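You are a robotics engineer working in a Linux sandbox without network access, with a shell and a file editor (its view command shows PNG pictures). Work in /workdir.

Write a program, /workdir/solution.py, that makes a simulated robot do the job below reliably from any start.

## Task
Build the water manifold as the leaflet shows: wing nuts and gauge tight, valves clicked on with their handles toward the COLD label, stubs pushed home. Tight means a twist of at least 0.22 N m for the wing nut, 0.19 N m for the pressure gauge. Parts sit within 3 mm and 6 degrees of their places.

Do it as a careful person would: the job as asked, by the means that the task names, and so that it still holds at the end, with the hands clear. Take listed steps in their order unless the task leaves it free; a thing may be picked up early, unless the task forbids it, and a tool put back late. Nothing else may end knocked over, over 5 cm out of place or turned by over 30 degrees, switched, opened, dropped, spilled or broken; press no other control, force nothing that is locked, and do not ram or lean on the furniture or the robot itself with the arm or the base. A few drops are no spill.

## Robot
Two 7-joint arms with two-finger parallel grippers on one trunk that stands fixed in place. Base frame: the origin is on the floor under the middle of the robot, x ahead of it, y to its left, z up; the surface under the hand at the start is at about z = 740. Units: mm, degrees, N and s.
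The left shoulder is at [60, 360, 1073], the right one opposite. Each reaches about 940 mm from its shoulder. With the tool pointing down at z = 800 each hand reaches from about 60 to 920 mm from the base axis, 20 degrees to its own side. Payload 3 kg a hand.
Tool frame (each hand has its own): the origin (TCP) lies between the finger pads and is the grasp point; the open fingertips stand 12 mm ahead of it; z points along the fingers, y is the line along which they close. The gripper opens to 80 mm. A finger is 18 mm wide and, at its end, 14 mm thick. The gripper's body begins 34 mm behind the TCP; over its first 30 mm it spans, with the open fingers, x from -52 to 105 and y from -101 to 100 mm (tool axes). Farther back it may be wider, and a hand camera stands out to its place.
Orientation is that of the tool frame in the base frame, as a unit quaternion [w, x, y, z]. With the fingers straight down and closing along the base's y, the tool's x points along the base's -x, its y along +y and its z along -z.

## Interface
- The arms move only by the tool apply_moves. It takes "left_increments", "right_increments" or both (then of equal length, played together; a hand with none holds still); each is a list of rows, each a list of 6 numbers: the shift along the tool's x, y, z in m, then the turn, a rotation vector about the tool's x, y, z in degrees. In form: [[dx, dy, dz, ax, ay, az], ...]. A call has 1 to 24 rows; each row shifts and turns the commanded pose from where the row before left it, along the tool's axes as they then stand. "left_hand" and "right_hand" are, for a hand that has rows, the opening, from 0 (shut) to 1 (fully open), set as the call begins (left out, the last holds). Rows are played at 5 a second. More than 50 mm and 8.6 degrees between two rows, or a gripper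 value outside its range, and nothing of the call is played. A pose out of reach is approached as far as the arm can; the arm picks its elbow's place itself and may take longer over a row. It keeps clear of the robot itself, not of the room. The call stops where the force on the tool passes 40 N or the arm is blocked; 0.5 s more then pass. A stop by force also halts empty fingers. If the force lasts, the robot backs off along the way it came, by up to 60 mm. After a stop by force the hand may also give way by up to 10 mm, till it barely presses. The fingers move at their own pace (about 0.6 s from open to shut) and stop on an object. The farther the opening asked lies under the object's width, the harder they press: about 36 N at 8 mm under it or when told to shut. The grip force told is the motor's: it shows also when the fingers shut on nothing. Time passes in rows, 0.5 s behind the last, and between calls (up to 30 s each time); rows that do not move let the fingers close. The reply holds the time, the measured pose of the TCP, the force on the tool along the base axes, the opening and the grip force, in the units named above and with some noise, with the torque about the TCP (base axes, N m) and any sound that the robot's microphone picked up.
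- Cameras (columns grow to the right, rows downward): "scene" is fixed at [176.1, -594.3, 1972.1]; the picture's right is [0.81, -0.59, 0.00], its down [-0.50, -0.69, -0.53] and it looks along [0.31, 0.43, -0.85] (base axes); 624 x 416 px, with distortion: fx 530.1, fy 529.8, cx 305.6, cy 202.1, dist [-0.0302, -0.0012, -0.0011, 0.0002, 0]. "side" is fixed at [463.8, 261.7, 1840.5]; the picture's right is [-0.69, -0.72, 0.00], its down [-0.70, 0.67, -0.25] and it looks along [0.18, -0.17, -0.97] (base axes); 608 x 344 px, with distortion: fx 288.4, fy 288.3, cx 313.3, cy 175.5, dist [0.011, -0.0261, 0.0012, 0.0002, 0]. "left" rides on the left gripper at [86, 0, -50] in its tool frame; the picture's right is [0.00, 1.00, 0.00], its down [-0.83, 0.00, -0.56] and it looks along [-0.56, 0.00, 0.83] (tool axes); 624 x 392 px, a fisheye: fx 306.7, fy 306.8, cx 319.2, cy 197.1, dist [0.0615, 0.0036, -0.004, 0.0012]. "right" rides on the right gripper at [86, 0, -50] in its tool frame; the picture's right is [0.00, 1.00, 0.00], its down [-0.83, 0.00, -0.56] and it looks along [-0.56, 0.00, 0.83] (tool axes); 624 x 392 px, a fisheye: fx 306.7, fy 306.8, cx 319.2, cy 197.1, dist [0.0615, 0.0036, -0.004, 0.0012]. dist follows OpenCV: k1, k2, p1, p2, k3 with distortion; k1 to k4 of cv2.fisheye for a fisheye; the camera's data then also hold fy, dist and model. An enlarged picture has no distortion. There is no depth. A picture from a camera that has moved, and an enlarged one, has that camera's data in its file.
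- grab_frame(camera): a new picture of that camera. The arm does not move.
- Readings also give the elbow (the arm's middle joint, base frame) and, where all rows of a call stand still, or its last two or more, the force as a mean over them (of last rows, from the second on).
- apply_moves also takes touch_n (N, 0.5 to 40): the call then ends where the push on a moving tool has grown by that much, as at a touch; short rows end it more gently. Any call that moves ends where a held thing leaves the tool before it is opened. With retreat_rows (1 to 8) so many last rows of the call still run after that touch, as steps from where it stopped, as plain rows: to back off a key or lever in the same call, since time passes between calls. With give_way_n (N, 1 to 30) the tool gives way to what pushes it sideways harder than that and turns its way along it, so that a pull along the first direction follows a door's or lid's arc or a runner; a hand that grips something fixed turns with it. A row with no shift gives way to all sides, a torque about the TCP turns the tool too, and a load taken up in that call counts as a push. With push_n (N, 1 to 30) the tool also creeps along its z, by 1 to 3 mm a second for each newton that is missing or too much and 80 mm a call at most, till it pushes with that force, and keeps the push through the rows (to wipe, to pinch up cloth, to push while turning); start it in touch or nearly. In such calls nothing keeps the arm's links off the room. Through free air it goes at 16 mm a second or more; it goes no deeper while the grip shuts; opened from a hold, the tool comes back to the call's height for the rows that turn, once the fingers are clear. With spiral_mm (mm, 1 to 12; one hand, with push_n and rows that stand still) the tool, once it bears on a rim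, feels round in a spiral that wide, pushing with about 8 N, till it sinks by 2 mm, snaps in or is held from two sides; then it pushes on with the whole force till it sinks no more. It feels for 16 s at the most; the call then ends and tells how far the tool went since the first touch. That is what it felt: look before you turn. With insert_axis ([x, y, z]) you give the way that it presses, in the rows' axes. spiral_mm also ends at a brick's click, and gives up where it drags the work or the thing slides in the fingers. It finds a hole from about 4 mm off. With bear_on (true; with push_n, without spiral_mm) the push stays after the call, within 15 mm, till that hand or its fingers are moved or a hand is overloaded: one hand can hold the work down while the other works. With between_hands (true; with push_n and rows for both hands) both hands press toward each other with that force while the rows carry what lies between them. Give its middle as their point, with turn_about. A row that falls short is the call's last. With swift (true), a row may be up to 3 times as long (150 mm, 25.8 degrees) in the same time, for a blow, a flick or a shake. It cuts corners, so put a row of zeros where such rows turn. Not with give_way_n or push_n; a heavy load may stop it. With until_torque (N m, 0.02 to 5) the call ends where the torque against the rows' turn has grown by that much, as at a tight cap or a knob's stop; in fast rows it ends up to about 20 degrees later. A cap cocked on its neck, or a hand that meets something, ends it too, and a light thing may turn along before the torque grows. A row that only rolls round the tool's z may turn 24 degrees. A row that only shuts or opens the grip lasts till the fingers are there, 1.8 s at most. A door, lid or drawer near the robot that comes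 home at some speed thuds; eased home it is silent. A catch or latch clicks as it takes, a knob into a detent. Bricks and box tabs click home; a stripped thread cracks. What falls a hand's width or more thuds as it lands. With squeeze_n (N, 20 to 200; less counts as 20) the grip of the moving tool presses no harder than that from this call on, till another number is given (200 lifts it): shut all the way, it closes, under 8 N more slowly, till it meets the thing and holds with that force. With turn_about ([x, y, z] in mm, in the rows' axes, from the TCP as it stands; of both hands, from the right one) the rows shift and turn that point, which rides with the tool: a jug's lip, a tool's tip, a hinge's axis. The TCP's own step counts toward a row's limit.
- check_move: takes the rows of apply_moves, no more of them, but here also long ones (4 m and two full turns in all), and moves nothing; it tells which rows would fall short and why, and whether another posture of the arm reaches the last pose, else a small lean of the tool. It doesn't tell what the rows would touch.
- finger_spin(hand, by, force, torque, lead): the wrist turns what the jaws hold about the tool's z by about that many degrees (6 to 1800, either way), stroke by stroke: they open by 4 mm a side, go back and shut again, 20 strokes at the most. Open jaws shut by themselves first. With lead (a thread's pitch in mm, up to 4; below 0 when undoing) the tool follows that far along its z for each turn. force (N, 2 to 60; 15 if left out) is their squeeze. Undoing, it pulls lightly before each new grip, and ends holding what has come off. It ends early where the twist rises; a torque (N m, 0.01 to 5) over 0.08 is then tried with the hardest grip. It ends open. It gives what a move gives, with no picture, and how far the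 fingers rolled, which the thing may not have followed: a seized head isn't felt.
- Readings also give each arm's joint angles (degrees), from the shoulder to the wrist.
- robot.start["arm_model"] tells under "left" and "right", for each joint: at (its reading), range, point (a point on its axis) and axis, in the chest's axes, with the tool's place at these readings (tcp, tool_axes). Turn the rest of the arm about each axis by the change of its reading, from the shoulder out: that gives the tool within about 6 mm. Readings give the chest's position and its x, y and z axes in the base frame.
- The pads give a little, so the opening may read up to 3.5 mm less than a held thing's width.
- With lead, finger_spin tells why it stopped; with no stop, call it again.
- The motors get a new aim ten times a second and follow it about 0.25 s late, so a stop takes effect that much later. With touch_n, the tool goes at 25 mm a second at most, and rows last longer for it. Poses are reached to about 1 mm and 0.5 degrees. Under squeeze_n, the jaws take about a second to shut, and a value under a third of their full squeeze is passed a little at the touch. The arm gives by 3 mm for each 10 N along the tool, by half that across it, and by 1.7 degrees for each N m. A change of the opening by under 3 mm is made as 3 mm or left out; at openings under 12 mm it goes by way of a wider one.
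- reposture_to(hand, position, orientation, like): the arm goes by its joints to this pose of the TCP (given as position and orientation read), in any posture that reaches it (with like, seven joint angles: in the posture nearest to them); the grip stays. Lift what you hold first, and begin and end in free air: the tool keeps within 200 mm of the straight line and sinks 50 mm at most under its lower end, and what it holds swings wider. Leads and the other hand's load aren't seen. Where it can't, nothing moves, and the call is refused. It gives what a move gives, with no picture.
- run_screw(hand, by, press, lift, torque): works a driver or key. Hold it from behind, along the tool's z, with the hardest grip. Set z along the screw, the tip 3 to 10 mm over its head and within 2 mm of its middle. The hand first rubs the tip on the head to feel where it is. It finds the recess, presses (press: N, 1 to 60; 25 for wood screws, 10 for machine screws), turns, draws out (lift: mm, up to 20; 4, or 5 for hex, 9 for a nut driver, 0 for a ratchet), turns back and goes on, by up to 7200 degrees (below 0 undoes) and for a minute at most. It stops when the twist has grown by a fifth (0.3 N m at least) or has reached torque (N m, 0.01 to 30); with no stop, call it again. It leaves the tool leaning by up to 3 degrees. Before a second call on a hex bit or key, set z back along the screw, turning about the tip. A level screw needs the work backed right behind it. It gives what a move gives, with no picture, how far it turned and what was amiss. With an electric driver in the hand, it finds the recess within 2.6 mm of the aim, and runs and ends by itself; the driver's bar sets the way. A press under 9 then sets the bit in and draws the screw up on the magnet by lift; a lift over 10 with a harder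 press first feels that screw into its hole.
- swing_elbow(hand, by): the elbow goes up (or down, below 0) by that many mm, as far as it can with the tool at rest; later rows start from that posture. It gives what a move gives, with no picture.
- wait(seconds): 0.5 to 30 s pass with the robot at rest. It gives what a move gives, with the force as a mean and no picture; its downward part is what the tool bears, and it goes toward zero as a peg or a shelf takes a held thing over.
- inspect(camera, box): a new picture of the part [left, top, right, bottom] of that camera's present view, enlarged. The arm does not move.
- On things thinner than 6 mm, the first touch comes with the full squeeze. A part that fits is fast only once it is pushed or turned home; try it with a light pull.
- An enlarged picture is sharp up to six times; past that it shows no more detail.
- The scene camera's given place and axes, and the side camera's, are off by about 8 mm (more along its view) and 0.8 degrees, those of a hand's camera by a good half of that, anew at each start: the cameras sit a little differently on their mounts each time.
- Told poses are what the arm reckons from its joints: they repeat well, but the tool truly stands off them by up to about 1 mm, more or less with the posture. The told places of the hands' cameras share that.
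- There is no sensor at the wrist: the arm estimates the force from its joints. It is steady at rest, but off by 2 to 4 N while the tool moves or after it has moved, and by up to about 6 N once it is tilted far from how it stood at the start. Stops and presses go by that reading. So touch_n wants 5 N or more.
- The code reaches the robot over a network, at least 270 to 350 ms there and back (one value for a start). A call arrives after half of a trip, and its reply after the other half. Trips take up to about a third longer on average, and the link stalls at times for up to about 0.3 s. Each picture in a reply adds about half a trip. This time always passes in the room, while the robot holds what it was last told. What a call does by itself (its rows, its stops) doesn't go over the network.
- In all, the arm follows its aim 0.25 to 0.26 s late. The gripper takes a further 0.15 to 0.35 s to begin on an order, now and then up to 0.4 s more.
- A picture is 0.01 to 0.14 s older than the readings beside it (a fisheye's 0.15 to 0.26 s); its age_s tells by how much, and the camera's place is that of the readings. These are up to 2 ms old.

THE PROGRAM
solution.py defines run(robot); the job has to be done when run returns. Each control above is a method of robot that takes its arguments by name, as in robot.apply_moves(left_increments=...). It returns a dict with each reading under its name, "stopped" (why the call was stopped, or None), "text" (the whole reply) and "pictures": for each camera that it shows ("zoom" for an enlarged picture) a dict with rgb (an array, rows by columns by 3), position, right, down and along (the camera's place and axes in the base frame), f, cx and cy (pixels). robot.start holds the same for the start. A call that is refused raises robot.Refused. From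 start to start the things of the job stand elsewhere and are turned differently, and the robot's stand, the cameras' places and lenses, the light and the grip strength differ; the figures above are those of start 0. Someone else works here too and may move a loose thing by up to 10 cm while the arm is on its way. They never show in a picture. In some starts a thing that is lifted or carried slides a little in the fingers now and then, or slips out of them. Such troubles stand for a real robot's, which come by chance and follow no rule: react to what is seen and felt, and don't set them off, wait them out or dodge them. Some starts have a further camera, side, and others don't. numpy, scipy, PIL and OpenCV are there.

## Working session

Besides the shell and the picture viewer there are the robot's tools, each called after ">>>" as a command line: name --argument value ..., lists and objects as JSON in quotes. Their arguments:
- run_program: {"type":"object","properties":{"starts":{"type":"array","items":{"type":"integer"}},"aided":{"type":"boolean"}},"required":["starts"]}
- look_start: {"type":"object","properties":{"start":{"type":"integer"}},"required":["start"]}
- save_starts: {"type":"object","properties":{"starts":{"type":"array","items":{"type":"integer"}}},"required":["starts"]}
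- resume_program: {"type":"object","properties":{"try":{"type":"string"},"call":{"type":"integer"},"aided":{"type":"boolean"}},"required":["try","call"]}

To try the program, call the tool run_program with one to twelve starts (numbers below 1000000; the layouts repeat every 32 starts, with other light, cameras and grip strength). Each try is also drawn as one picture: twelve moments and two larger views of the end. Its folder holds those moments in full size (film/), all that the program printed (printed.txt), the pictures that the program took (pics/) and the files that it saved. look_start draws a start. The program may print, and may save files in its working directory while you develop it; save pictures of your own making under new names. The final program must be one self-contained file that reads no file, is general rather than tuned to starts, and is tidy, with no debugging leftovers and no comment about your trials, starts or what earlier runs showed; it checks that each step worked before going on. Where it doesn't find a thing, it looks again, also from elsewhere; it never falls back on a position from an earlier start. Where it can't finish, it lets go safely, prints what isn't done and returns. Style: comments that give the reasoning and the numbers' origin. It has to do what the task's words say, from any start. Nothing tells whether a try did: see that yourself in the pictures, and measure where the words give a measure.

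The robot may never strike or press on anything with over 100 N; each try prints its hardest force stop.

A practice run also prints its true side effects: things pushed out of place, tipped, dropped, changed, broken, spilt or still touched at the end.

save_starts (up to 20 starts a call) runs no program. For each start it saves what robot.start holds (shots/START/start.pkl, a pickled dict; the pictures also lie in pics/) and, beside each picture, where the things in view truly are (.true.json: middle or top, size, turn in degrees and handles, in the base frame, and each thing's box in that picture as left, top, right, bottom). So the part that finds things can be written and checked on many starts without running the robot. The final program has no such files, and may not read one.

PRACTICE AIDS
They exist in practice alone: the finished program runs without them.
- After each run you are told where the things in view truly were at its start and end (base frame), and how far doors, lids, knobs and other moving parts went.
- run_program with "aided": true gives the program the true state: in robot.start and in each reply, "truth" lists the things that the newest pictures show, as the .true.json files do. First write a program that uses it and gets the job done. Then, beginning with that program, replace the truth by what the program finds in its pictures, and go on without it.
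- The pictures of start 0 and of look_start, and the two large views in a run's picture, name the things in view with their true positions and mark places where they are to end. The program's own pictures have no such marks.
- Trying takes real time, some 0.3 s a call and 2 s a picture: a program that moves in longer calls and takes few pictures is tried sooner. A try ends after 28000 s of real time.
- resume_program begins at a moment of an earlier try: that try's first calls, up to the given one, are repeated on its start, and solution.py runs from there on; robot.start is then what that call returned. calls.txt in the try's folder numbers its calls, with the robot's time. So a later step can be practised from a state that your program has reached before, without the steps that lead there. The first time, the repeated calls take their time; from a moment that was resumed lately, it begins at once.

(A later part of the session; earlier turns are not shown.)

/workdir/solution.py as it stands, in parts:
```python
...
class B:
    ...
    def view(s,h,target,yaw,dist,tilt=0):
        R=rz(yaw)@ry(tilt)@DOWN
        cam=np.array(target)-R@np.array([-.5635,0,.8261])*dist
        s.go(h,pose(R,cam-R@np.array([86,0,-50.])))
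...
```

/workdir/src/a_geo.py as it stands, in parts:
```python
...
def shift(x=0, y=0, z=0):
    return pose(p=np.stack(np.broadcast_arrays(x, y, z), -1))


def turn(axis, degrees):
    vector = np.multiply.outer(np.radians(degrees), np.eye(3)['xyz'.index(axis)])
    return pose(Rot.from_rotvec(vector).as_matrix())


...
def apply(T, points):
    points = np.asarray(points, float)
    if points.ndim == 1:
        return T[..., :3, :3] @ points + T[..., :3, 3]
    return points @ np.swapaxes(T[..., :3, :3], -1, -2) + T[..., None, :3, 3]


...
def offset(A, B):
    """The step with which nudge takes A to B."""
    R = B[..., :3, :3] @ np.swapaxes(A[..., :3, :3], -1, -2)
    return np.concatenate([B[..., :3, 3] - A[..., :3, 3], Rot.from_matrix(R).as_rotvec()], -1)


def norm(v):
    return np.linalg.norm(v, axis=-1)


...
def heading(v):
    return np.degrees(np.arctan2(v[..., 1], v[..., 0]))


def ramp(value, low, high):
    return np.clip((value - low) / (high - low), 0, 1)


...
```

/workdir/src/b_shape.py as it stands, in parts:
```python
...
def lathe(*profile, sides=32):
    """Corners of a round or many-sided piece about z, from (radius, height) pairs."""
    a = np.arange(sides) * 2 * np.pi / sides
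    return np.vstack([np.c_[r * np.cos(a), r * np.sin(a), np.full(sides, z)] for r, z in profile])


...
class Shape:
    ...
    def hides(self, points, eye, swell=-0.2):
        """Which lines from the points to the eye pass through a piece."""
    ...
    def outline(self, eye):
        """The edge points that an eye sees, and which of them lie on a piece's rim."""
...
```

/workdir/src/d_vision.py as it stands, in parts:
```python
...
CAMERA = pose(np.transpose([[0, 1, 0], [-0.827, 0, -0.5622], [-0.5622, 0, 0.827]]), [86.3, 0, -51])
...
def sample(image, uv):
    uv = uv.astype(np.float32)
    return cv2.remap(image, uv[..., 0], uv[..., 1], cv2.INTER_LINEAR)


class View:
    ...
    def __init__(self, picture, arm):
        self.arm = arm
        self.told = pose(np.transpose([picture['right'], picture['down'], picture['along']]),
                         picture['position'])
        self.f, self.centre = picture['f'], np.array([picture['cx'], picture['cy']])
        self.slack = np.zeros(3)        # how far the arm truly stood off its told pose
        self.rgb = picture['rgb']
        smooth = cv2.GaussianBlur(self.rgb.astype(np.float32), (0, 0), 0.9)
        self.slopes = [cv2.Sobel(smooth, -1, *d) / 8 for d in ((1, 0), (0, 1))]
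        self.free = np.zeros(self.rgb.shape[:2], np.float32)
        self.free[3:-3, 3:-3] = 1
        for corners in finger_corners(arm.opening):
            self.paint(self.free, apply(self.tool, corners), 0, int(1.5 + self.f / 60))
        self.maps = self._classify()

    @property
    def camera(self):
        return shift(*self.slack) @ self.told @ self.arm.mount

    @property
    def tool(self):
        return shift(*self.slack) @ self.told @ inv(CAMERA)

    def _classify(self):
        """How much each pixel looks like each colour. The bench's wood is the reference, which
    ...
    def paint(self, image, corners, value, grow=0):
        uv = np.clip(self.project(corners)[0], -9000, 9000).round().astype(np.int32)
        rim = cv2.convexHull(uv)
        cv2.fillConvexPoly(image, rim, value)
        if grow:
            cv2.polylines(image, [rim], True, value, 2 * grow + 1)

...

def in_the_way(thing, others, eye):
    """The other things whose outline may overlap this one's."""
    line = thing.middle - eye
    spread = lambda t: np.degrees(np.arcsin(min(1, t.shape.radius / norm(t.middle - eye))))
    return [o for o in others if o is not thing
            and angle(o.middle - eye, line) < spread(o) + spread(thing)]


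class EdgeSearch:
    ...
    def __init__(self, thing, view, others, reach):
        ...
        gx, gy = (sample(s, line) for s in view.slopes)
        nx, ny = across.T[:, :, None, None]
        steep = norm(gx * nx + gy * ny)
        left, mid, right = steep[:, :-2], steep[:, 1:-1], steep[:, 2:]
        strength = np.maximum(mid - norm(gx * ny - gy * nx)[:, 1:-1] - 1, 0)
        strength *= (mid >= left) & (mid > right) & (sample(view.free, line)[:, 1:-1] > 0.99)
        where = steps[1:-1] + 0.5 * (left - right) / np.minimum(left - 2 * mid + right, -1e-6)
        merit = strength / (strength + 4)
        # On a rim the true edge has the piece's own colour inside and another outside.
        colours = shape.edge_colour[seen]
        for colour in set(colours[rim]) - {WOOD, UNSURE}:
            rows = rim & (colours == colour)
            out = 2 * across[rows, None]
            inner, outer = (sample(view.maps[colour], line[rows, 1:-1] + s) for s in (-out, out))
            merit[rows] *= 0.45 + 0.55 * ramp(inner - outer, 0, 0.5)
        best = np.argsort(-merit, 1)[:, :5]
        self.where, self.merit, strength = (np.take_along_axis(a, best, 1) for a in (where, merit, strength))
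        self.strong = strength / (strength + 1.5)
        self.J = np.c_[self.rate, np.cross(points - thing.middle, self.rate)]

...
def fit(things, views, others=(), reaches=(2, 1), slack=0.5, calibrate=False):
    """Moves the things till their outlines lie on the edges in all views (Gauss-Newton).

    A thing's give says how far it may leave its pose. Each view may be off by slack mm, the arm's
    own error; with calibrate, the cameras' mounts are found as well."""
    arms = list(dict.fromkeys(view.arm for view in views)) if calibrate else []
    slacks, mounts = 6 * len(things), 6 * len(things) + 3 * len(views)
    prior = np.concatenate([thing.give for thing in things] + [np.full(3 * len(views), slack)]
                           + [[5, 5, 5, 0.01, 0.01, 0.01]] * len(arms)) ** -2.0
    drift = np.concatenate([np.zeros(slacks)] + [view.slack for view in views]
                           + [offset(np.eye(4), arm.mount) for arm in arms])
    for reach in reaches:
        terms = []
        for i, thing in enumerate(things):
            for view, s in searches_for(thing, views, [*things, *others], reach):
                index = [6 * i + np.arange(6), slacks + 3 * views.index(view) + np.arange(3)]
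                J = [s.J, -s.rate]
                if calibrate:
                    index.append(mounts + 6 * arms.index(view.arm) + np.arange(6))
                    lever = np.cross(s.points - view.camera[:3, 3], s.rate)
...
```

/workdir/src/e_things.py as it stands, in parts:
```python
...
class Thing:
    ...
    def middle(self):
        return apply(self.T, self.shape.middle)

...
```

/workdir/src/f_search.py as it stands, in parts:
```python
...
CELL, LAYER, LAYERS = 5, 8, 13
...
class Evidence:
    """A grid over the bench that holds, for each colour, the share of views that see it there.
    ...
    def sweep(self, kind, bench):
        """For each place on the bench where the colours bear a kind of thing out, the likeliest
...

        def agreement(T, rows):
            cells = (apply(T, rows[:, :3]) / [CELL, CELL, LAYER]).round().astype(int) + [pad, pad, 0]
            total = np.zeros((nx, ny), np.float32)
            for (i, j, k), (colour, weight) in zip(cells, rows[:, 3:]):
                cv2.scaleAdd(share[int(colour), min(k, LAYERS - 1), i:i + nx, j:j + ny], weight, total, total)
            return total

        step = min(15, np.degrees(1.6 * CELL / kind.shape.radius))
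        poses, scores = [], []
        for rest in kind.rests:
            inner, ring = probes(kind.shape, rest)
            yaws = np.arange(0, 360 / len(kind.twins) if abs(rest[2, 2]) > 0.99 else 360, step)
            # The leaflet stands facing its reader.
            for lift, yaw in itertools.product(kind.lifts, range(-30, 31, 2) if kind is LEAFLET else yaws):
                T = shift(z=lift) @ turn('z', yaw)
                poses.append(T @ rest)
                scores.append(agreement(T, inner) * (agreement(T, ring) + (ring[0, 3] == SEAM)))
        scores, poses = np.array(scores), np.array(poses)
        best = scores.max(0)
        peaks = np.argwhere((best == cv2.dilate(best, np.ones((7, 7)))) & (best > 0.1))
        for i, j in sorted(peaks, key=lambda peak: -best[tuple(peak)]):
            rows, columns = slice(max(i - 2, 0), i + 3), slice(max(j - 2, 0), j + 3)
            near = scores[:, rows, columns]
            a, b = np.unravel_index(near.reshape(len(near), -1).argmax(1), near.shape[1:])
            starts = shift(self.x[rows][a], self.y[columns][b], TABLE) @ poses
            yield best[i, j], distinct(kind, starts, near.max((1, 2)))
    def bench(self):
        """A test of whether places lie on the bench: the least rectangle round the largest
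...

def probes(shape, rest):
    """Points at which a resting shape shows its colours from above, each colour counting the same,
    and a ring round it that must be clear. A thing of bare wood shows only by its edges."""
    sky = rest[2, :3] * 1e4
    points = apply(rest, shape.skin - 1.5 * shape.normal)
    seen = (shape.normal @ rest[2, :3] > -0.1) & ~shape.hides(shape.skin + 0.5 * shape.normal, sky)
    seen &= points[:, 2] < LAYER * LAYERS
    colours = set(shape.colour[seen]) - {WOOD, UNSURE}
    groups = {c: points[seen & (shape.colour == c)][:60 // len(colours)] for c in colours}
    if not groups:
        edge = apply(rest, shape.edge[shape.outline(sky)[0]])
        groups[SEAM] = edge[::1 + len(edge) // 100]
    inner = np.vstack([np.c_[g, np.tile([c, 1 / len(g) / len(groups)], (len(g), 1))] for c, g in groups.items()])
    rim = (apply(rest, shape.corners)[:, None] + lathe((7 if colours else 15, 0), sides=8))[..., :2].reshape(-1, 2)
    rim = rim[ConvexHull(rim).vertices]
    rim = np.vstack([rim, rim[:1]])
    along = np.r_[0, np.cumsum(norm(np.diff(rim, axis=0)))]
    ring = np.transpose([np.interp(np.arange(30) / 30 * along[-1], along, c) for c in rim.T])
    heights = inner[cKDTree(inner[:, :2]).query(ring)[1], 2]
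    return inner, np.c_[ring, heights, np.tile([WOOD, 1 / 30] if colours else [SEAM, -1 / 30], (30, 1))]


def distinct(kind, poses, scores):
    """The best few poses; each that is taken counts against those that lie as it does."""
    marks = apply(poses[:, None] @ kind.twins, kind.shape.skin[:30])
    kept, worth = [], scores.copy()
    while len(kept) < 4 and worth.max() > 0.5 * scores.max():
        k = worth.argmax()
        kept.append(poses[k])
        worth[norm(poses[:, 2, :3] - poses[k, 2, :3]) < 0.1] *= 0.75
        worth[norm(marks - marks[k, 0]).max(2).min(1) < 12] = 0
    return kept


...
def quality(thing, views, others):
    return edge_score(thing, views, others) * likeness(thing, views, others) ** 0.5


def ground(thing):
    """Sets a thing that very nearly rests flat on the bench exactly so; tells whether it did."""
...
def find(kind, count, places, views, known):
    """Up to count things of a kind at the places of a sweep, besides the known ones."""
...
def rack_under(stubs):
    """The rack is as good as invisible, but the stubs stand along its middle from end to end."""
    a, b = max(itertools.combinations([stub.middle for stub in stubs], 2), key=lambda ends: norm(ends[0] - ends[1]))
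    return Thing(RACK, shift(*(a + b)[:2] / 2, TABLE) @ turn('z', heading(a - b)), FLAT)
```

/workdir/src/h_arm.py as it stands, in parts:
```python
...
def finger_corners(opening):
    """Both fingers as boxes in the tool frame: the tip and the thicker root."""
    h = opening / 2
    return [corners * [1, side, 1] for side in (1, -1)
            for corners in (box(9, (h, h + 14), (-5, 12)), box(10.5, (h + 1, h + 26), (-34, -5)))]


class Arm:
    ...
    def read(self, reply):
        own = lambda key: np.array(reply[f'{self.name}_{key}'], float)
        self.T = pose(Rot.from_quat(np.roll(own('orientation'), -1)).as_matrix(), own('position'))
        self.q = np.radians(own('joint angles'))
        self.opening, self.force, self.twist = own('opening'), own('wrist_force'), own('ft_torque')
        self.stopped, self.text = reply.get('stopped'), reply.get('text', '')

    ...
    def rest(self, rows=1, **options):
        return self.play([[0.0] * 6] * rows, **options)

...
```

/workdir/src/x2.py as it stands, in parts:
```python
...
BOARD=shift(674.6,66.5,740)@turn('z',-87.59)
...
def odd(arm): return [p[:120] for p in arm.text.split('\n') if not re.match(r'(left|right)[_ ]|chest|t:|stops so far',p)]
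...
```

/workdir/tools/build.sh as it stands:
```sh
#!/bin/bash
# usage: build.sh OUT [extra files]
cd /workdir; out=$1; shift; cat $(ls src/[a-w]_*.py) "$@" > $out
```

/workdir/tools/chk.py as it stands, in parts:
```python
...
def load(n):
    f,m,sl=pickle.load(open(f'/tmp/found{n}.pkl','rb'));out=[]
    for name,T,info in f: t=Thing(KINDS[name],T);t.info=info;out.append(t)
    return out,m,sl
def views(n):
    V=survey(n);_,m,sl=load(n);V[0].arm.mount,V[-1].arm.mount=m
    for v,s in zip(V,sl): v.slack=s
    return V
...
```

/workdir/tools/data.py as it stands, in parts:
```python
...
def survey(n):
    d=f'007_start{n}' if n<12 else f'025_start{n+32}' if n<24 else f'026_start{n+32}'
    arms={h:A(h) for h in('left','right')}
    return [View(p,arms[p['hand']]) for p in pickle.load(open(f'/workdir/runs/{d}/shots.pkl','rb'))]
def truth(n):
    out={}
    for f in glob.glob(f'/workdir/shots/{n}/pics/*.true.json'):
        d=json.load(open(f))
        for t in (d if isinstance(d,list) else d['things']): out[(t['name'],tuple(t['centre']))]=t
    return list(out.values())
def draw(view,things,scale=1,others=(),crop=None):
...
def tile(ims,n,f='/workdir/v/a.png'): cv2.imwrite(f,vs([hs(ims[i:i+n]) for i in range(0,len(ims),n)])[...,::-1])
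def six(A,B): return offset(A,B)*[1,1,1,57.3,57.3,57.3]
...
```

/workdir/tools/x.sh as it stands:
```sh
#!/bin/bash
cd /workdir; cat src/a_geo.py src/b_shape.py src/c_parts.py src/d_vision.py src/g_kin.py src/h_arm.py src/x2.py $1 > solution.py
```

View /workdir/v/a.png

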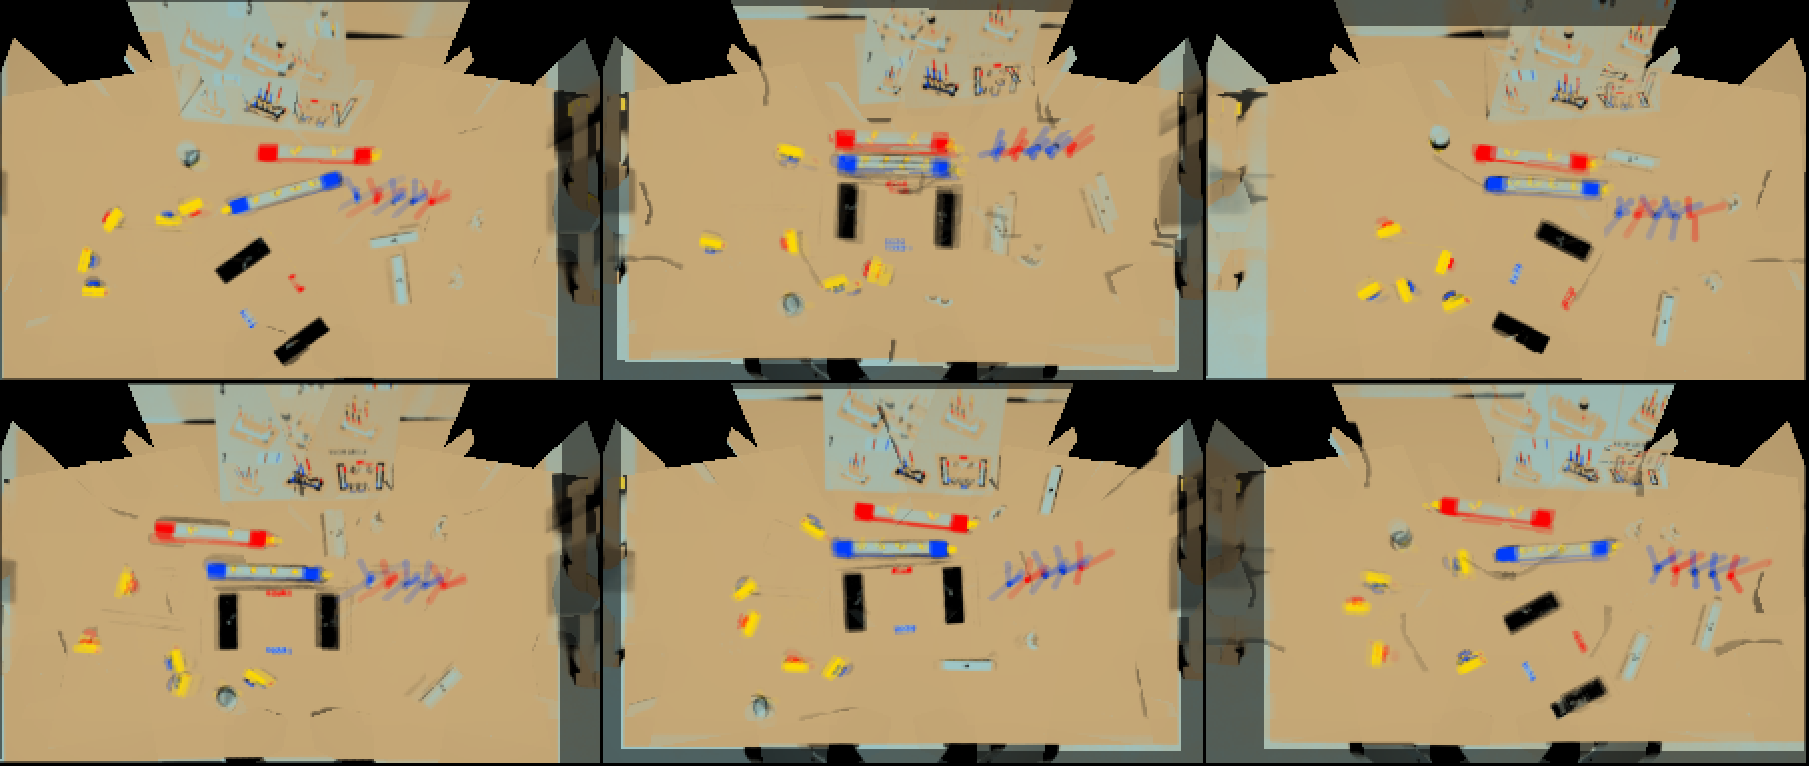

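```bash
cd /workdir; tail -n 5 /tmp/odd.txt; python3 - <<'E'
s=open('src/d_vision.py').read()
s=s.replace("""        # On a rim the true edge has the piece's own colour inside and another outside.
        colours = shape.edge_colour[seen]
        for colour in set(colours[rim]) - {WOOD, UNSURE}:
            rows = rim & (colours == colour)
            out = 2 * across[rows, None]
            inner, outer = (sample(view.maps[colour], line[rows, 1:-1] + s) for s in (-out, out))
            merit[rows] *= 0.45 + 0.55 * ramp(inner - outer, 0, 0.5)
""","""        # On a rim the true edge has the piece's own colour inside and another outside.
        # A search that reaches far would meet too many other edges, so it takes only these.
        colours, doubt = shape.edge_colour[seen], 0.45 * (reach < 9)
        belief = np.full_like(merit, float(reach < 9))
        for colour in set(colours[rim]) - {WOOD, UNSURE}:
            rows = rim & (colours == colour)
            out = 2 * across[rows, None]
            inner, outer = (sample(view.maps[colour], line[rows, 1:-1] + s) for s in (-out, out))
            belief[rows] = doubt + (1 - doubt) * ramp(inner - outer, 0, 0.5)
        merit *= belief
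""")
open('src/d_vision.py','w').write(s)
E
cat > /tmp/s3.py <<'E'
exec(open('/workdir/tools/data.py').read())
def from_truth(n):
    out=[]
    for x in truth(n):
        k={'manifold backboard':BOARD,'cold manifold':MANIFOLD[BLUE],'hot manifold':MANIFOLD[RED],'clamp strap':STRAP}.get(x['name'])
        if k:
            T=shift(*x['centre'])@turn('z',x['yaw'])@shift(*-k.shape.middle);T[2,3]=740;out.append(Thing(k,T,np.array([.5,.5,.3,.002,.002,.006])))
    return out
def tips(views):
    dark=np.median([v.maps[BLACK] for v in views],0)>.5
    dark=cv2.morphologyEx(np.uint8(dark),cv2.MORPH_OPEN,np.ones((9,9)))
    _,lab,st,c=cv2.connectedComponentsWithStats(dark);i=1+np.argsort(-st[1:,4])[:2];i=i[np.argsort(c[i,0])]
    return c[i],st[i,4],dark
for n in map(int,sys.argv[1:]):
    V=survey(n);th=from_truth(n);T0=[t.T for t in th]
    fit(th,V,reaches=(18,12,9,5,3,2,1),calibrate=True)
    r=[tips(V[:5]),tips(V[5:])]
    print(n,['%.2f'%quality(t,V,th) for t in th],'%.1f'%max(norm(a[:3,3]-t.T[:3,3]) for a,t in zip(T0,th)),six(np.eye(4),V[0].arm.mount),six(np.eye(4),V[-1].arm.mount),r[0][1],r[1][1],flush=True)
    pickle.dump([(v.arm.mount,x[0],x[1],v.f,v.centre,v.told,cv2.resize(x[2][400:]*255,None,fx=.3,fy=.3)) for v,x in zip((V[0],V[-1]),r)],open(f'/tmp/mount{n}.pkl','wb'))
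E
(python3 /tmp/s3.py $(seq 1 2 31) > /tmp/odd.txt 2>&1 &) ; python3 /tmp/s3.py $(seq 0 2 30) > /tmp/even.txt 2>&1; sleep 10; cat /tmp/odd.txt /tmp/even.txt | sort -n | tr -d "'" | tr -s ' '
```

```text
  gauge 0.4s [0.56 0.55 e0.61 l0.82 431,314,765]
  wing nut 1.7s [0.56 0.52 e0.62 l0.70 522,-203,749] [0.51 0.42 e0.53 l0.61 586,-264,749] [0.35 0.13 e0.15 l0.78 1134,343,749] [0.48 0.13 e0.19 l0.45 1034,412,747]
  peg board 0.6s [0.60 0.56 e0.57 l0.98 569,369,749]
  gauge stand 0.2s [0.75 0.52 e0.52 l1.00 686,329,750]
31 25.4
0 [0.55, 0.48, 0.56, 0.44, 0.55] 1.2 [ 0.26 -3.09 -8.85 -0.12 0.27 0.23] [-0.08 -4.23 -5.54 -0.02 0.02 -0.44] [5890 5776] [6192 6250]
1 [0.52, 0.51, 0.53, 0.52, 0.59] 1.2 [-3.58 -1.45 -2.54 0.06 -0.41 -0.23] [-1.43 3.63 2.44 -0.25 -0.46 -0.51] [6722 7344] [7263 7703]
2 [0.52, 0.53, 0.55, 0.39, 0.62] 0.7 [ 4.21 4.51 3.36 -0.23 0.06 -0.28] [-0.8 4.94 6.46 0.15 0.02 -0.12] [8188 7541] [8524 8735]
3 [0.48, 0.47, 0.52, 0.53, 0.60] 0.8 [-1.17 4.2 3.06 -0.11 -0.09 0.19] [ 0.73 2.02 -8.51 -0.47 0.04 -0.16] [7655 7941] [5800 5666]
4 [0.56, 0.56, 0.57, 0.60, 0.47] 1.6 [ 2.05 4.27 -2.57 0.41 -0.04 0.01] [-2.76 -5.08 -4.8 -0.24 -0.05 -0.13] [6868 6666] [6346 6740]
5 [0.55, 0.50, 0.55, 0.56, 0.64] 1.2 [ 2.71 -4.34 -3.34 -0.31 -0.1 0.41] [-4.22 2.64 -4.2 -0.17 -0.18 -0.58] [6793 6489] [6101 6752]
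6 [0.55, 0.53, 0.58, 0.62, 0.74] 0.8 [-0.21 4.08 -2.33 0.1 0.07 -0.22] [-0.93 1.47 -3.31 -0.34 -0.26 -0.07] [6879 6834] [6456 6745]
7 [0.49, 0.51, 0.53, 0.63, 0.45] 0.7 [ 0.26 4.04 0.05 -0. -0.49 -0.21] [ 1.18 0.16 -0.11 -0.09 -0.24 -0.36] [7219 7398] [7230 7200]
8 [0.52, 0.52, 0.54, 0.69, 0.48] 1.1 [ 0.55 0.51 -9.45 -0.3 0.27 0.37] [ 3.83 -1.51 -5.91 -0.35 -0.16 0.64] [5665 5491] [6299 6059]
9 [0.46, 0.45, 0.48, 0.58, 0.62] 1.0 [-1.17 0.59 10.19 0.25 0.2 0.18] [2.49 3.98 0.45 0.18 0.04 0.02] [9782 9871] [7235 6901]
10 [0.52, 0.49, 0.50, 0.65, 0.60] 1.0 [-2.33 -0.01 -8.8 0.08 -0.41 0.1 ] [ 2.93 -3.62 -1.6 -0.19 -0.05 0.08] [5447 5726] [7259 6951]
11 [0.52, 0.51, 0.53, 0.47, 0.64] 1.7 [ 0.28 -1.02 -0.36 -0.16 0.15 -0.25] [-4.41 -1.29 5.36 -0.21 -0.39 -0.09] [7313 7308] [7811 8684]
12 [0.54, 0.53, 0.60, 0.57, 0.58] 0.8 [ 3.95 -2.14 -7.42 0.1 -0.39 0.39] [-1.65 9.21 -1.04 -0.36 -0.38 0.04] [6107 5778] [6678 7091]
13 [0.49, 0.50, 0.55, 0.69, 0.59] 0.7 [ 0.84 1.87 -4.29 -0.68 -0.09 0.14] [-5.69 -0.99 9.53 0.05 -0.02 -0.25] [6410 6318] [ 9021 10027]
14 [0.48, 0.49, 0.54, 0.65, 0.51] 0.9 [-3.51 -5.89 -4.66 0.31 0.01 -0.34] [-0.26 2.01 -0.97 0.04 -0.37 -0.4 ] [6328 6774] [6810 6988]
15 [0.53, 0.51, 0.56, 0.64, 0.52] 1.9 [ 1.32 3.86 -4.48 0.07 0.37 0.11] [-0.67 1.3 3.73 0.1 0.21 0.05] [6433 6159] [8144 8176]
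16 [0.53, 0.50, 0.52, 0.58, 0.59] 1.5 [-1.03 2.81 2.9 -0.12 -0.2 -0.29] [-0.99 -1.7 -3.5 0.35 0.1 0.42] [7729 7966] [6510 6710]
17 [0.51, 0.49, 0.51, 0.71, 0.56] 1.3 [ 1.9 0.7 -1.76 -0.07 -0.27 -0.02] [ 1.06 -0.77 1.33 -0.26 -0.11 -0.21] [7041 6821] [7411 7387]
18 [0.50, 0.47, 0.49, 0.46, 0.41] 1.6 [ 1.42 -2.9 -3.31 -0.06 -0.2 -0.25] [-0.88 0.5 0.95 0.23 -0.27 0.13] [6893 6756] [7126 7483]
19 [0.51, 0.52, 0.53, 0.65, 0.46] 0.8 [-2.81 1.95 10.07 -0.13 0.04 -0.24] [ 4.43 -3.4 2.2 -0.39 -0.41 -0.17] [9481 9971] [7969 7529]
20 [0.49, 0.50, 0.52, 0.52, 0.53] 1.2 [-1.14 -0.23 1.65 -0.4 -0.07 0.21] [ 4.05 3.94 -1.84 0. 0.21 -0.45] [7434 7630] [6935 6362]
21 [0.50, 0.47, 0.52, 0.55, 0.63] 0.9 [ 2.89 -5.15 7.42 0.2 0.17 0.4 ] [ 0.56 3.32 -5.9 0.1 0.04 -0.01] [9467 8951] [6170 6121]
22 [0.55, 0.52, 0.53, 0.53, 0.63] 1.1 [ 2.37 5.62 -8.68 0.36 0.18 0.1 ] [ 1.22 4.82 -2.93 -0.06 0.2 -0.46] [5807 5518] [6874 6616]
23 [0.54, 0.50, 0.55, 0.62, 0.54] 0.9 [ 5.11 -0.46 -0.43 0.33 0.33 -0. ] [ -2.13 0.96 -10.11 0.17 -0.17 -0.04] [7432 6708] [5442 5770]
24 [0.56, 0.54, 0.60, 0.54, 0.55] 0.6 [-0.31 2.73 -7.35 0.04 -0.61 0.43] [ 2.75 1.99 2.02 -0.05 0.33 0.3 ] [6063 6242] [7944 7398]
25 [0.49, 0.48, 0.55, 0.55, 0.38] 1.2 [ 3.79 -0.89 4.2 0.11 0.22 -0.21] [-1.27 1.67 -7.44 -0.01 -0.34 -0.32] [8496 7769] [5648 6024]
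26 [0.51, 0.52, 0.55, 0.61, 0.63] 1.2 [ 1.89 -0.1 0.17 0.48 -0.17 -0.32] [-2.57 -0.63 -0.09 -0.17 0.67 0.08] [7676 7436] [7202 7354]
27 [0.50, 0.48, 0.51, 0.49, 0.56] 1.0 [-1.44 5.31 -4.07 0.11 0.48 -0.2 ] [-4.18 -1.09 -6.78 0.33 0.17 -0.03] [6489 6555] [5871 6360]
28 [0.51, 0.50, 0.54, 0.60, 0.51] 1.5 [-2.34 0.1 -0.61 0.16 -0.27 0.21] [ 0.16 -2.34 1.56 -0.25 -0.02 -0.1 ] [7019 7402] [7590 7665]
29 [0.56, 0.50, 0.55, 0.62, 0.55] 1.5 [-0.14 0.64 1.83 0.34 -0.34 -0.13] [ 1.41 0.75 -2.84 0.1 -0.29 0.06] [7609 7849] [6790 6718]
30 [0.50, 0.49, 0.56, 0.57, 0.58] 1.6 [-0.93 4.13 -4.68 -0.34 0.32 0.32] [ 1.72 3.46 13.34 0.13 0.49 -0.22] [6400 6420] [11138 10647]
31 [0.49, 0.51, 0.54, 0.69, 0.44] 0.7 [ 0.98 2.26 6.53 -0.12 -0.05 0.23] [ 4.15 -2.07 -1.89 -0.31 0.16 0.16] [8711 8584] [7128 6559]
```

```bash
cd /workdir; cat > /tmp/s4.py <<'E'
exec(open('/workdir/tools/data.py').read())
from scipy.optimize import least_squares
D=[x for n in range(32) for x in pickle.load(open(f'/tmp/mount{n}.pkl','rb'))]
def proj(m,P,f,c):
    l=apply(inv(CAMERA@m),P);return f*l[:,:2]/l[:,2:]+c
r=least_squares(lambda P:np.concatenate([(proj(m,P.reshape(2,3),f,c)-uv).ravel() for m,uv,a,f,c,*_ in D]),[0,-48,3,0,48,3]);print(r.x,np.std(r.fun.reshape(-1,4),0),np.abs(r.fun).max())
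P=r.x.reshape(2,3);E=[]
for m,uv,a,f,c,*_ in D:
    t=least_squares(lambda t:(proj(shift(*t),P,f,c)-uv).ravel(),[0,0,0]).x;E.append(t-m[:3,3])
print(np.std(E,0),np.abs(E).max(0), D[0][3:5])
tile([np.dstack([d[6]]*3) for d in D],8)
E
python3 /tmp/s4.py
```

```text
[ -1.72 -45.94   2.45  -1.42  46.06   2.24] [1.97 2.78 2.   2.92] 12.737373296215708
[0.7  0.74 0.62] [1.76 2.5  1.36] (417.3, array([312.3, 312. ]))
```

```bash
cd /workdir; python3 - <<'E'
s=open('src/d_vision.py').read()
old=s[s.index("        self.free = np.zeros(self.rgb"):s.index("    @property\n    def camera")]
s=s.replace(old,"""        self.opening = arm.opening
        self.cover_fingers()
        self.maps = self._classify()

    def cover_fingers(self):
        self.free = np.zeros(self.rgb.shape[:2], np.float32)
        self.free[3:-3, 3:-3] = 1
        for corners in finger_corners(self.opening):
            self.paint(self.free, apply(self.tool, corners), 0, int(1.5 + self.f / 60))

""")
s=s.replace("""def in_the_way(""",'''def sight_fingers(views):
    """A first measure of where a camera sits, good to 1 mm: the two black patches that stay put
    in like views from several places are the open fingertips."""
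    view = views[0]
    dark = np.uint8(np.median([v.maps[BLACK] for v in views], 0) > 0.5)
    dark = cv2.morphologyEx(dark, cv2.MORPH_OPEN, np.ones((9, 9)))
    _, _, sizes, middles = cv2.connectedComponentsWithStats(dark)
    middles = middles[1 + np.argsort(-sizes[1:, cv2.CC_STAT_AREA])[:2]]
    rays = np.c_[(middles[np.argsort(middles[:, 0])] - view.centre) / view.f, np.ones(len(middles))]
    tips = apply(inv(CAMERA), [[-1.6, -46, 2.3], [-1.6, 46, 2.3]])
    if len(rays) == 2:
        place = tips.mean(0) - rays.mean(0) * norm(tips[1] - tips[0]) / norm(rays[1] - rays[0])
        if norm(place) < 25:
            view.arm.mount = shift(*place)
    for view in views:
        view.cover_fingers()


def in_the_way(''',1)
s=s.replace("""                           + [[5, 5, 5, 0.01, 0.01, 0.01]] * len(arms)) ** -2.0
    drift = np.concatenate([np.zeros(slacks)] + [view.slack for view in views]
                           + [offset(np.eye(4), arm.mount) for arm in arms])
""","""                           + [[1, 1, 1, 0.01, 0.01, 0.01]] * len(arms)) ** -2.0
    drift = np.zeros(len(prior))
    drift[slacks:mounts] = np.ravel([view.slack for view in views])
""")
open('src/d_vision.py','w').write(s)
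s=open('src/f_search.py').read()
s=s.replace("""                scores.append(agreement(T, inner) * (agreement(T, ring) + (ring[0, 3] == SEAM)))
""","""                inside = np.prod([agreement(T, *group) for group in groups], 0) ** (1 / len(groups))
                around = 1 - agreement(T, SEAM, ring) if groups[0][0] == SEAM else agreement(T, WOOD, ring)
                scores.append(inside * around)
""").replace("inner, ring = probes(kind.shape, rest)","groups, ring = probes(kind.shape, rest)")
old=s[s.index("        def agreement("):s.index("        step = min(15,")]
s=s.replace(old,"""        def agreement(T, colour, points):
            total = np.zeros((nx, ny), np.float32)
            for i, j, k in (apply(T, points) / [CELL, CELL, LAYER]).round().astype(int) + [pad, pad, 0]:
                total += share[colour, min(k, LAYERS - 1), i:i + nx, j:j + ny]
            return total / len(points)

""")
old=s[s.index("def probes("):s.index("def distinct(")]
s=s.replace(old,'''def probes(shape, rest):
    """For each colour, points at which a resting shape shows it from above; and a ring round the
    shape that must be clear. A thing of bare wood shows only by its edges."""
    sky = rest[2, :3] * 1e4
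    points = apply(rest, shape.skin - 1.5 * shape.normal)
    seen = (shape.normal @ rest[2, :3] > -0.1) & ~shape.hides(shape.skin + 0.5 * shape.normal, sky)
    seen &= points[:, 2] < LAYER * LAYERS
    colours = [c for c in range(BRASS, SEAM) if (seen & (shape.colour == c)).sum() > 0.008 * seen.sum()]
    groups = [(c, points[seen & (shape.colour == c)][:60 // len(colours)]) for c in colours]
    if not groups:
        edge = apply(rest, shape.edge[shape.outline(sky)[0]])
        groups = [(SEAM, edge[::1 + len(edge) // 100])]
    rim = apply(rest, shape.corners)[:, None, :2] + lathe((7 if colours else 15, 0), sides=8)[:, :2]
    hull = ConvexHull(rim.reshape(-1, 2))
    rim = hull.points[np.r_[hull.vertices, hull.vertices[0]]]
    along = np.r_[0, np.cumsum(norm(np.diff(rim, axis=0)))]
    ring = np.transpose([np.interp(np.arange(30) / 30 * along[-1], along, c) for c in rim.T])
    inner = np.vstack([points for _, points in groups])
    return groups, np.c_[ring, inner[cKDTree(inner[:, :2]).query(ring)[1], 2]]


''')
open('src/f_search.py','w').write(s)
E
cat > /tmp/s1.py <<'E'
exec(open('/workdir/tools/data.py').read())
for n in map(int,sys.argv[1:]):
    t0=time.time();V=survey(n);known=[];sight_fingers(V[:5]);sight_fingers(V[5:])
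    E=Evidence(V,known);bench=E.bench()
    b=Thing(BOARD,next(E.sweep(BOARD,bench))[1][0],FLAT);fit([b],V,reaches=(10,5,3,2),calibrate=True);known=[b]
    print(n,'board q %.2f %.1fs'%(quality(b,V,[]),time.time()-t0),b.middle,[six(np.eye(4),v.arm.mount) for v in (V[0],V[-1])])
    for stage in ([(MANIFOLD[BLUE],1),(MANIFOLD[RED],1),(LEAFLET,1)],[(VALVE[BLUE],3),(VALVE[RED],2),(STUB[BLUE],3),(STUB[RED],2),(STRAP,2),(GAUGE,1)],[(NUT,2),(PEG_BOARDS[0],1),(PEG_BOARDS[1],1)]):
        E=Evidence(V,known)
        for kind,c in stage:
            t=time.time();f=find(kind,c,E.sweep(kind,bench if kind is not LEAFLET else lambda x,y:bench(x,y)&(x>b.middle[0]+100)),V,known);known+=f[:c]
            print(' ',kind.name,'%.1fs'%(time.time()-t),*['[%.2f %.2f e%.2f l%.2f'%t.info+' %d,%d,%d]'%tuple(t.middle) for t in f],flush=True)
    known.append(rack_under([t for t in known if t.kind in STUB.values()]))
    for t in known: ground(t)
    fit([t for t in known if t.kind not in(RACK,LEAFLET)],V,[t for t in known if t.kind in(RACK,LEAFLET)],reaches=(3,2,1),calibrate=True)
    print(n,'%.1f'%(time.time()-t0))
    pickle.dump(([(t.kind.name,t.T,(0,quality(t,V,known))) for t in known],[V[0].arm.mount,V[-1].arm.mount],[v.slack for v in V]),open(f'/tmp/found{n}.pkl','wb'))
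E
cat > tools/all.sh <<'E'
#!/bin/bash
python3 $1 $(seq 1 2 31) > /tmp/odd.txt 2>&1 & python3 $1 $(seq 0 2 30) > /tmp/even.txt 2>&1; wait
E
chmod +x tools/all.sh; tools/all.sh /tmp/s1.py; tail -n 15 /tmp/odd.txt; python3 tools/chk.py
```

```text
29 23.3
31 board q 0.50 2.3s [506.86  33.17 775.51] [array([ 0.96,  2.52,  6.1 , -0.14, -0.05,  0.23]), array([ 3.81, -1.56, -2.1 , -0.29,  0.2 ,  0.2 ])]
  cold manifold 2.2s [0.42 0.50 e0.60 l0.70 732,61,762]
  hot manifold 2.0s [0.45 0.51 e0.59 l0.76 816,65,762]
  leaflet 0.7s [0.20 0.29 e0.49 l0.37 1012,7,894] [0.21 0.18 e0.35 l0.28 1011,47,894]
  blue valve 3.2s [0.62 0.50 e0.55 l0.83 463,212,751] [0.53 0.47 e0.52 l0.81 612,499,751] [0.70 0.43 e0.47 l0.84 564,302,761] [0.60 0.34 e0.51 l0.45 500,402,752] [0.64 0.31 e0.46 l0.47 627,267,754]
  red valve 1.9s [0.69 0.48 e0.52 l0.85 502,398,758] [0.64 0.46 e0.48 l0.93 628,262,757] [0.70 0.24 e0.34 l0.47 569,304,757]
  blue stub 0.5s [0.51 0.50 e0.60 l0.70 715,-162,794] [0.60 0.45 e0.55 l0.66 716,-300,792] [0.57 0.44 e0.55 l0.65 715,-254,793]
  red stub 0.4s [0.67 0.49 e0.55 l0.79 716,-346,793] [0.59 0.48 e0.55 l0.77 715,-208,794]
  strap 0.4s [0.63 0.65 e0.71 l0.83 479,-141,749] [0.52 0.44 e0.56 l0.62 823,-293,749]
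  gauge 0.5s [0.52 0.61 e0.67 l0.84 431,314,766]
  wing nut 0.6s [0.55 0.51 e0.61 l0.68 522,-203,749] [0.51 0.43 e0.54 l0.61 586,-264,749]
  peg board 0.6s [0.60 0.65 e0.66 l0.98 569,369,750]
  gauge stand 0.2s [0.75 0.66 e0.66 l1.00 686,329,750]
31 22.1
0 22 board q0.44 d1 tilt0/0 dy-180; leaflet q0.08; strap q0.44 d2 tilt7/0 dy-0; rack q0.24
1 22 board q0.42 d1 tilt0/0 dy-180; leaflet q0.22; rack q0.25
2 22 strap q0.39 d1 tilt12/0 dy-0; gauge q0.16; wing nut q0.35; rack q0.19
3 22 board q0.40 d1 tilt0/0 dy-180; leaflet q0.10; wing nut q0.19; rack q0.25
4 22 board q0.45 d2 tilt0/0 dy-180; leaflet q0.16; blue valve q0.42 d10 tilt83/92 dy3; wing nut q0.34; rack q0.22
5 22 rack q0.21
6 22 board q0.44 d1 tilt0/0 dy-180; leaflet q0.21; blue valve q0.40 d3 tilt77/78 dy61; rack q0.27
7 22 board q0.41 d1 tilt0/0 dy-180; red valve q0.45 d4 tilt89/91 dy179; rack q0.25
8 22 board q0.43 d2 tilt0/0 dy-180; leaflet q0.11; red valve q0.46 d1 tilt75/75 dy14; blue stub q0.41 d6 tilt1/0 dy0; strap q0.43 d2 tilt8/0 dy1; wing nut q0.22; wing nut q0.31; rack q0.23
9 22 leaflet q0.23; blue valve q0.28 d4 tilt104/101 dy20; red valve q0.35 d1 tilt82/101 dy-174; rack q0.19
10 22 board q0.43 d1 tilt0/0 dy180; blue valve q0.28 d7 tilt90/92 dy4; strap q0.66 d4 tilt3/0 dy0; wing nut q0.36; rack q0.16
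11 22 board q0.43 d2 tilt0/0 dy180; leaflet q0.04; gauge q0.14; rack q0.27
12 22 board q0.44 d1 tilt0/0 dy-180; hot manifold q0.00; leaflet q0.06; blue stub q0.05 d506 tilt101/0 dy0; rack q0.03
13 22 board q0.40 d1 tilt0/0 dy-180; leaflet q0.05; gauge q0.12; rack q0.18
14 22 leaflet q0.23; red valve q0.42 d8 tilt90/91 dy5; strap q0.54 d2 tilt12/0 dy-0; rack q0.23
15 22 board q0.43 d2 tilt0/0 dy-180; leaflet q0.11; blue valve q0.51 d4 tilt91/92 dy4; wing nut q0.27; rack q0.23
16 22 board q0.42 d2 tilt0/0 dy-180; rack q0.28
17 22 board q0.43 d1 tilt0/0 dy-180; leaflet q0.06; gauge q0.11; gauge stand q0.29; rack q0.22
18 22 leaflet q0.12; blue valve q0.30 d4 tilt93/92 dy3; red valve q0.44 d2 tilt89/91 dy-12; strap q0.41 d3 tilt9/0 dy-0; rack q0.23
19 22 board q0.42 d1 tilt0/0 dy-180; leaflet q0.07; wing nut q0.35; rack q0.20
20 22 board q0.41 d1 tilt0/0 dy-180; rack q0.21
21 22 board q0.41 d1 tilt0/0 dy180; leaflet q0.04; blue valve q0.48 d3 tilt76/76 dy66; blue valve q0.40 d3 tilt91/90 dy0; wing nut q0.31; wing nut q0.22; rack q0.22
22 22 board q0.45 d1 tilt0/0 dy-180; leaflet q0.23; blue valve q0.42 d0 tilt93/92 dy-110; strap q0.56 d5 tilt13/0 dy0; rack q0.22
23 22 leaflet q0.04; gauge q0.14; wing nut q0.25; rack q0.25
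24 22 leaflet q0.04; wing nut q0.32; rack q0.25
25 22 board q0.41 d1 tilt0/0 dy-180; leaflet q0.05; blue valve q0.49 d2 tilt91/91 dy14; blue valve q0.46 d1 tilt90/91 dy-125; strap q0.37 d2 tilt8/0 dy-0; gauge q0.06; rack q0.19
26 22 leaflet q0.10; rack q0.33
27 22 board q0.42 d1 tilt0/0 dy180; leaflet q0.18; blue valve q0.28 d6 tilt92/92 dy5; rack q0.22
28 22 board q0.42 d1 tilt0/0 dy-180; leaflet q0.23; wing nut q0.32; rack q0.19
29 22 board q0.44 d2 tilt0/0 dy-180; leaflet q0.06; wing nut q0.32; rack q0.26
30 22 board q0.40 d2 tilt0/0 dy180; leaflet q0.04; blue valve q0.46 d2 tilt95/95 dy-24; gauge q0.12; rack q0.29
31 22 red valve q0.48 d2 tilt102/101 dy-86; rack q0.19
```

```bash
cd /workdir; sed -i 's/(seen \& (shape.colour == c)).sum() > 0.008 \* seen.sum()\]/(seen \& (shape.colour == c)).sum() > 8]/' src/f_search.py; cat > /tmp/s2.py <<'E'
__name__='x';exec(open('/workdir/tools/chk.py').read())
ims=[]
for n in (11,13,23,24):
    th,_,_=load(n);V=views(n);l=[t for t in th if t.kind is LEAFLET];print(n,l[0].middle,heading(l[0].T[:3,0]))
    ims+=[cv2.resize(draw(V[i],[t for t in th if t.kind in(LEAFLET,GAUGE)]),None,fx=.7,fy=.7,interpolation=cv2.INTER_AREA) for i in (2,7)]
th,_,_=load(2);V=views(2);g=[t for t in th if t.kind is GAUGE]
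ims+=[draw(V[i],g,3,crop=(g[0].middle,218)) for i in (0,1,2,3)]
tile(ims,4)
E
python3 /tmp/s2.py; grep -A3 -E "^(11|13|23) board" /tmp/odd.txt | grep leaf
```

```text
11 [927.03 122.37 895.  ] 28.871614949868945
13 [925.28 199.68 895.  ] 28.308146485991713
23 [957.14  75.39 895.  ] 27.53214044843818
24 [919.67 236.02 895.  ] 26.34722042233487
  leaflet 1.2s [0.21 0.05 e0.15 l0.12 927,122,894]
  leaflet 1.1s [0.24 0.07 e0.16 l0.19 925,199,894]
  leaflet 0.8s [0.25 0.04 e0.10 l0.19 957,75,895]
```

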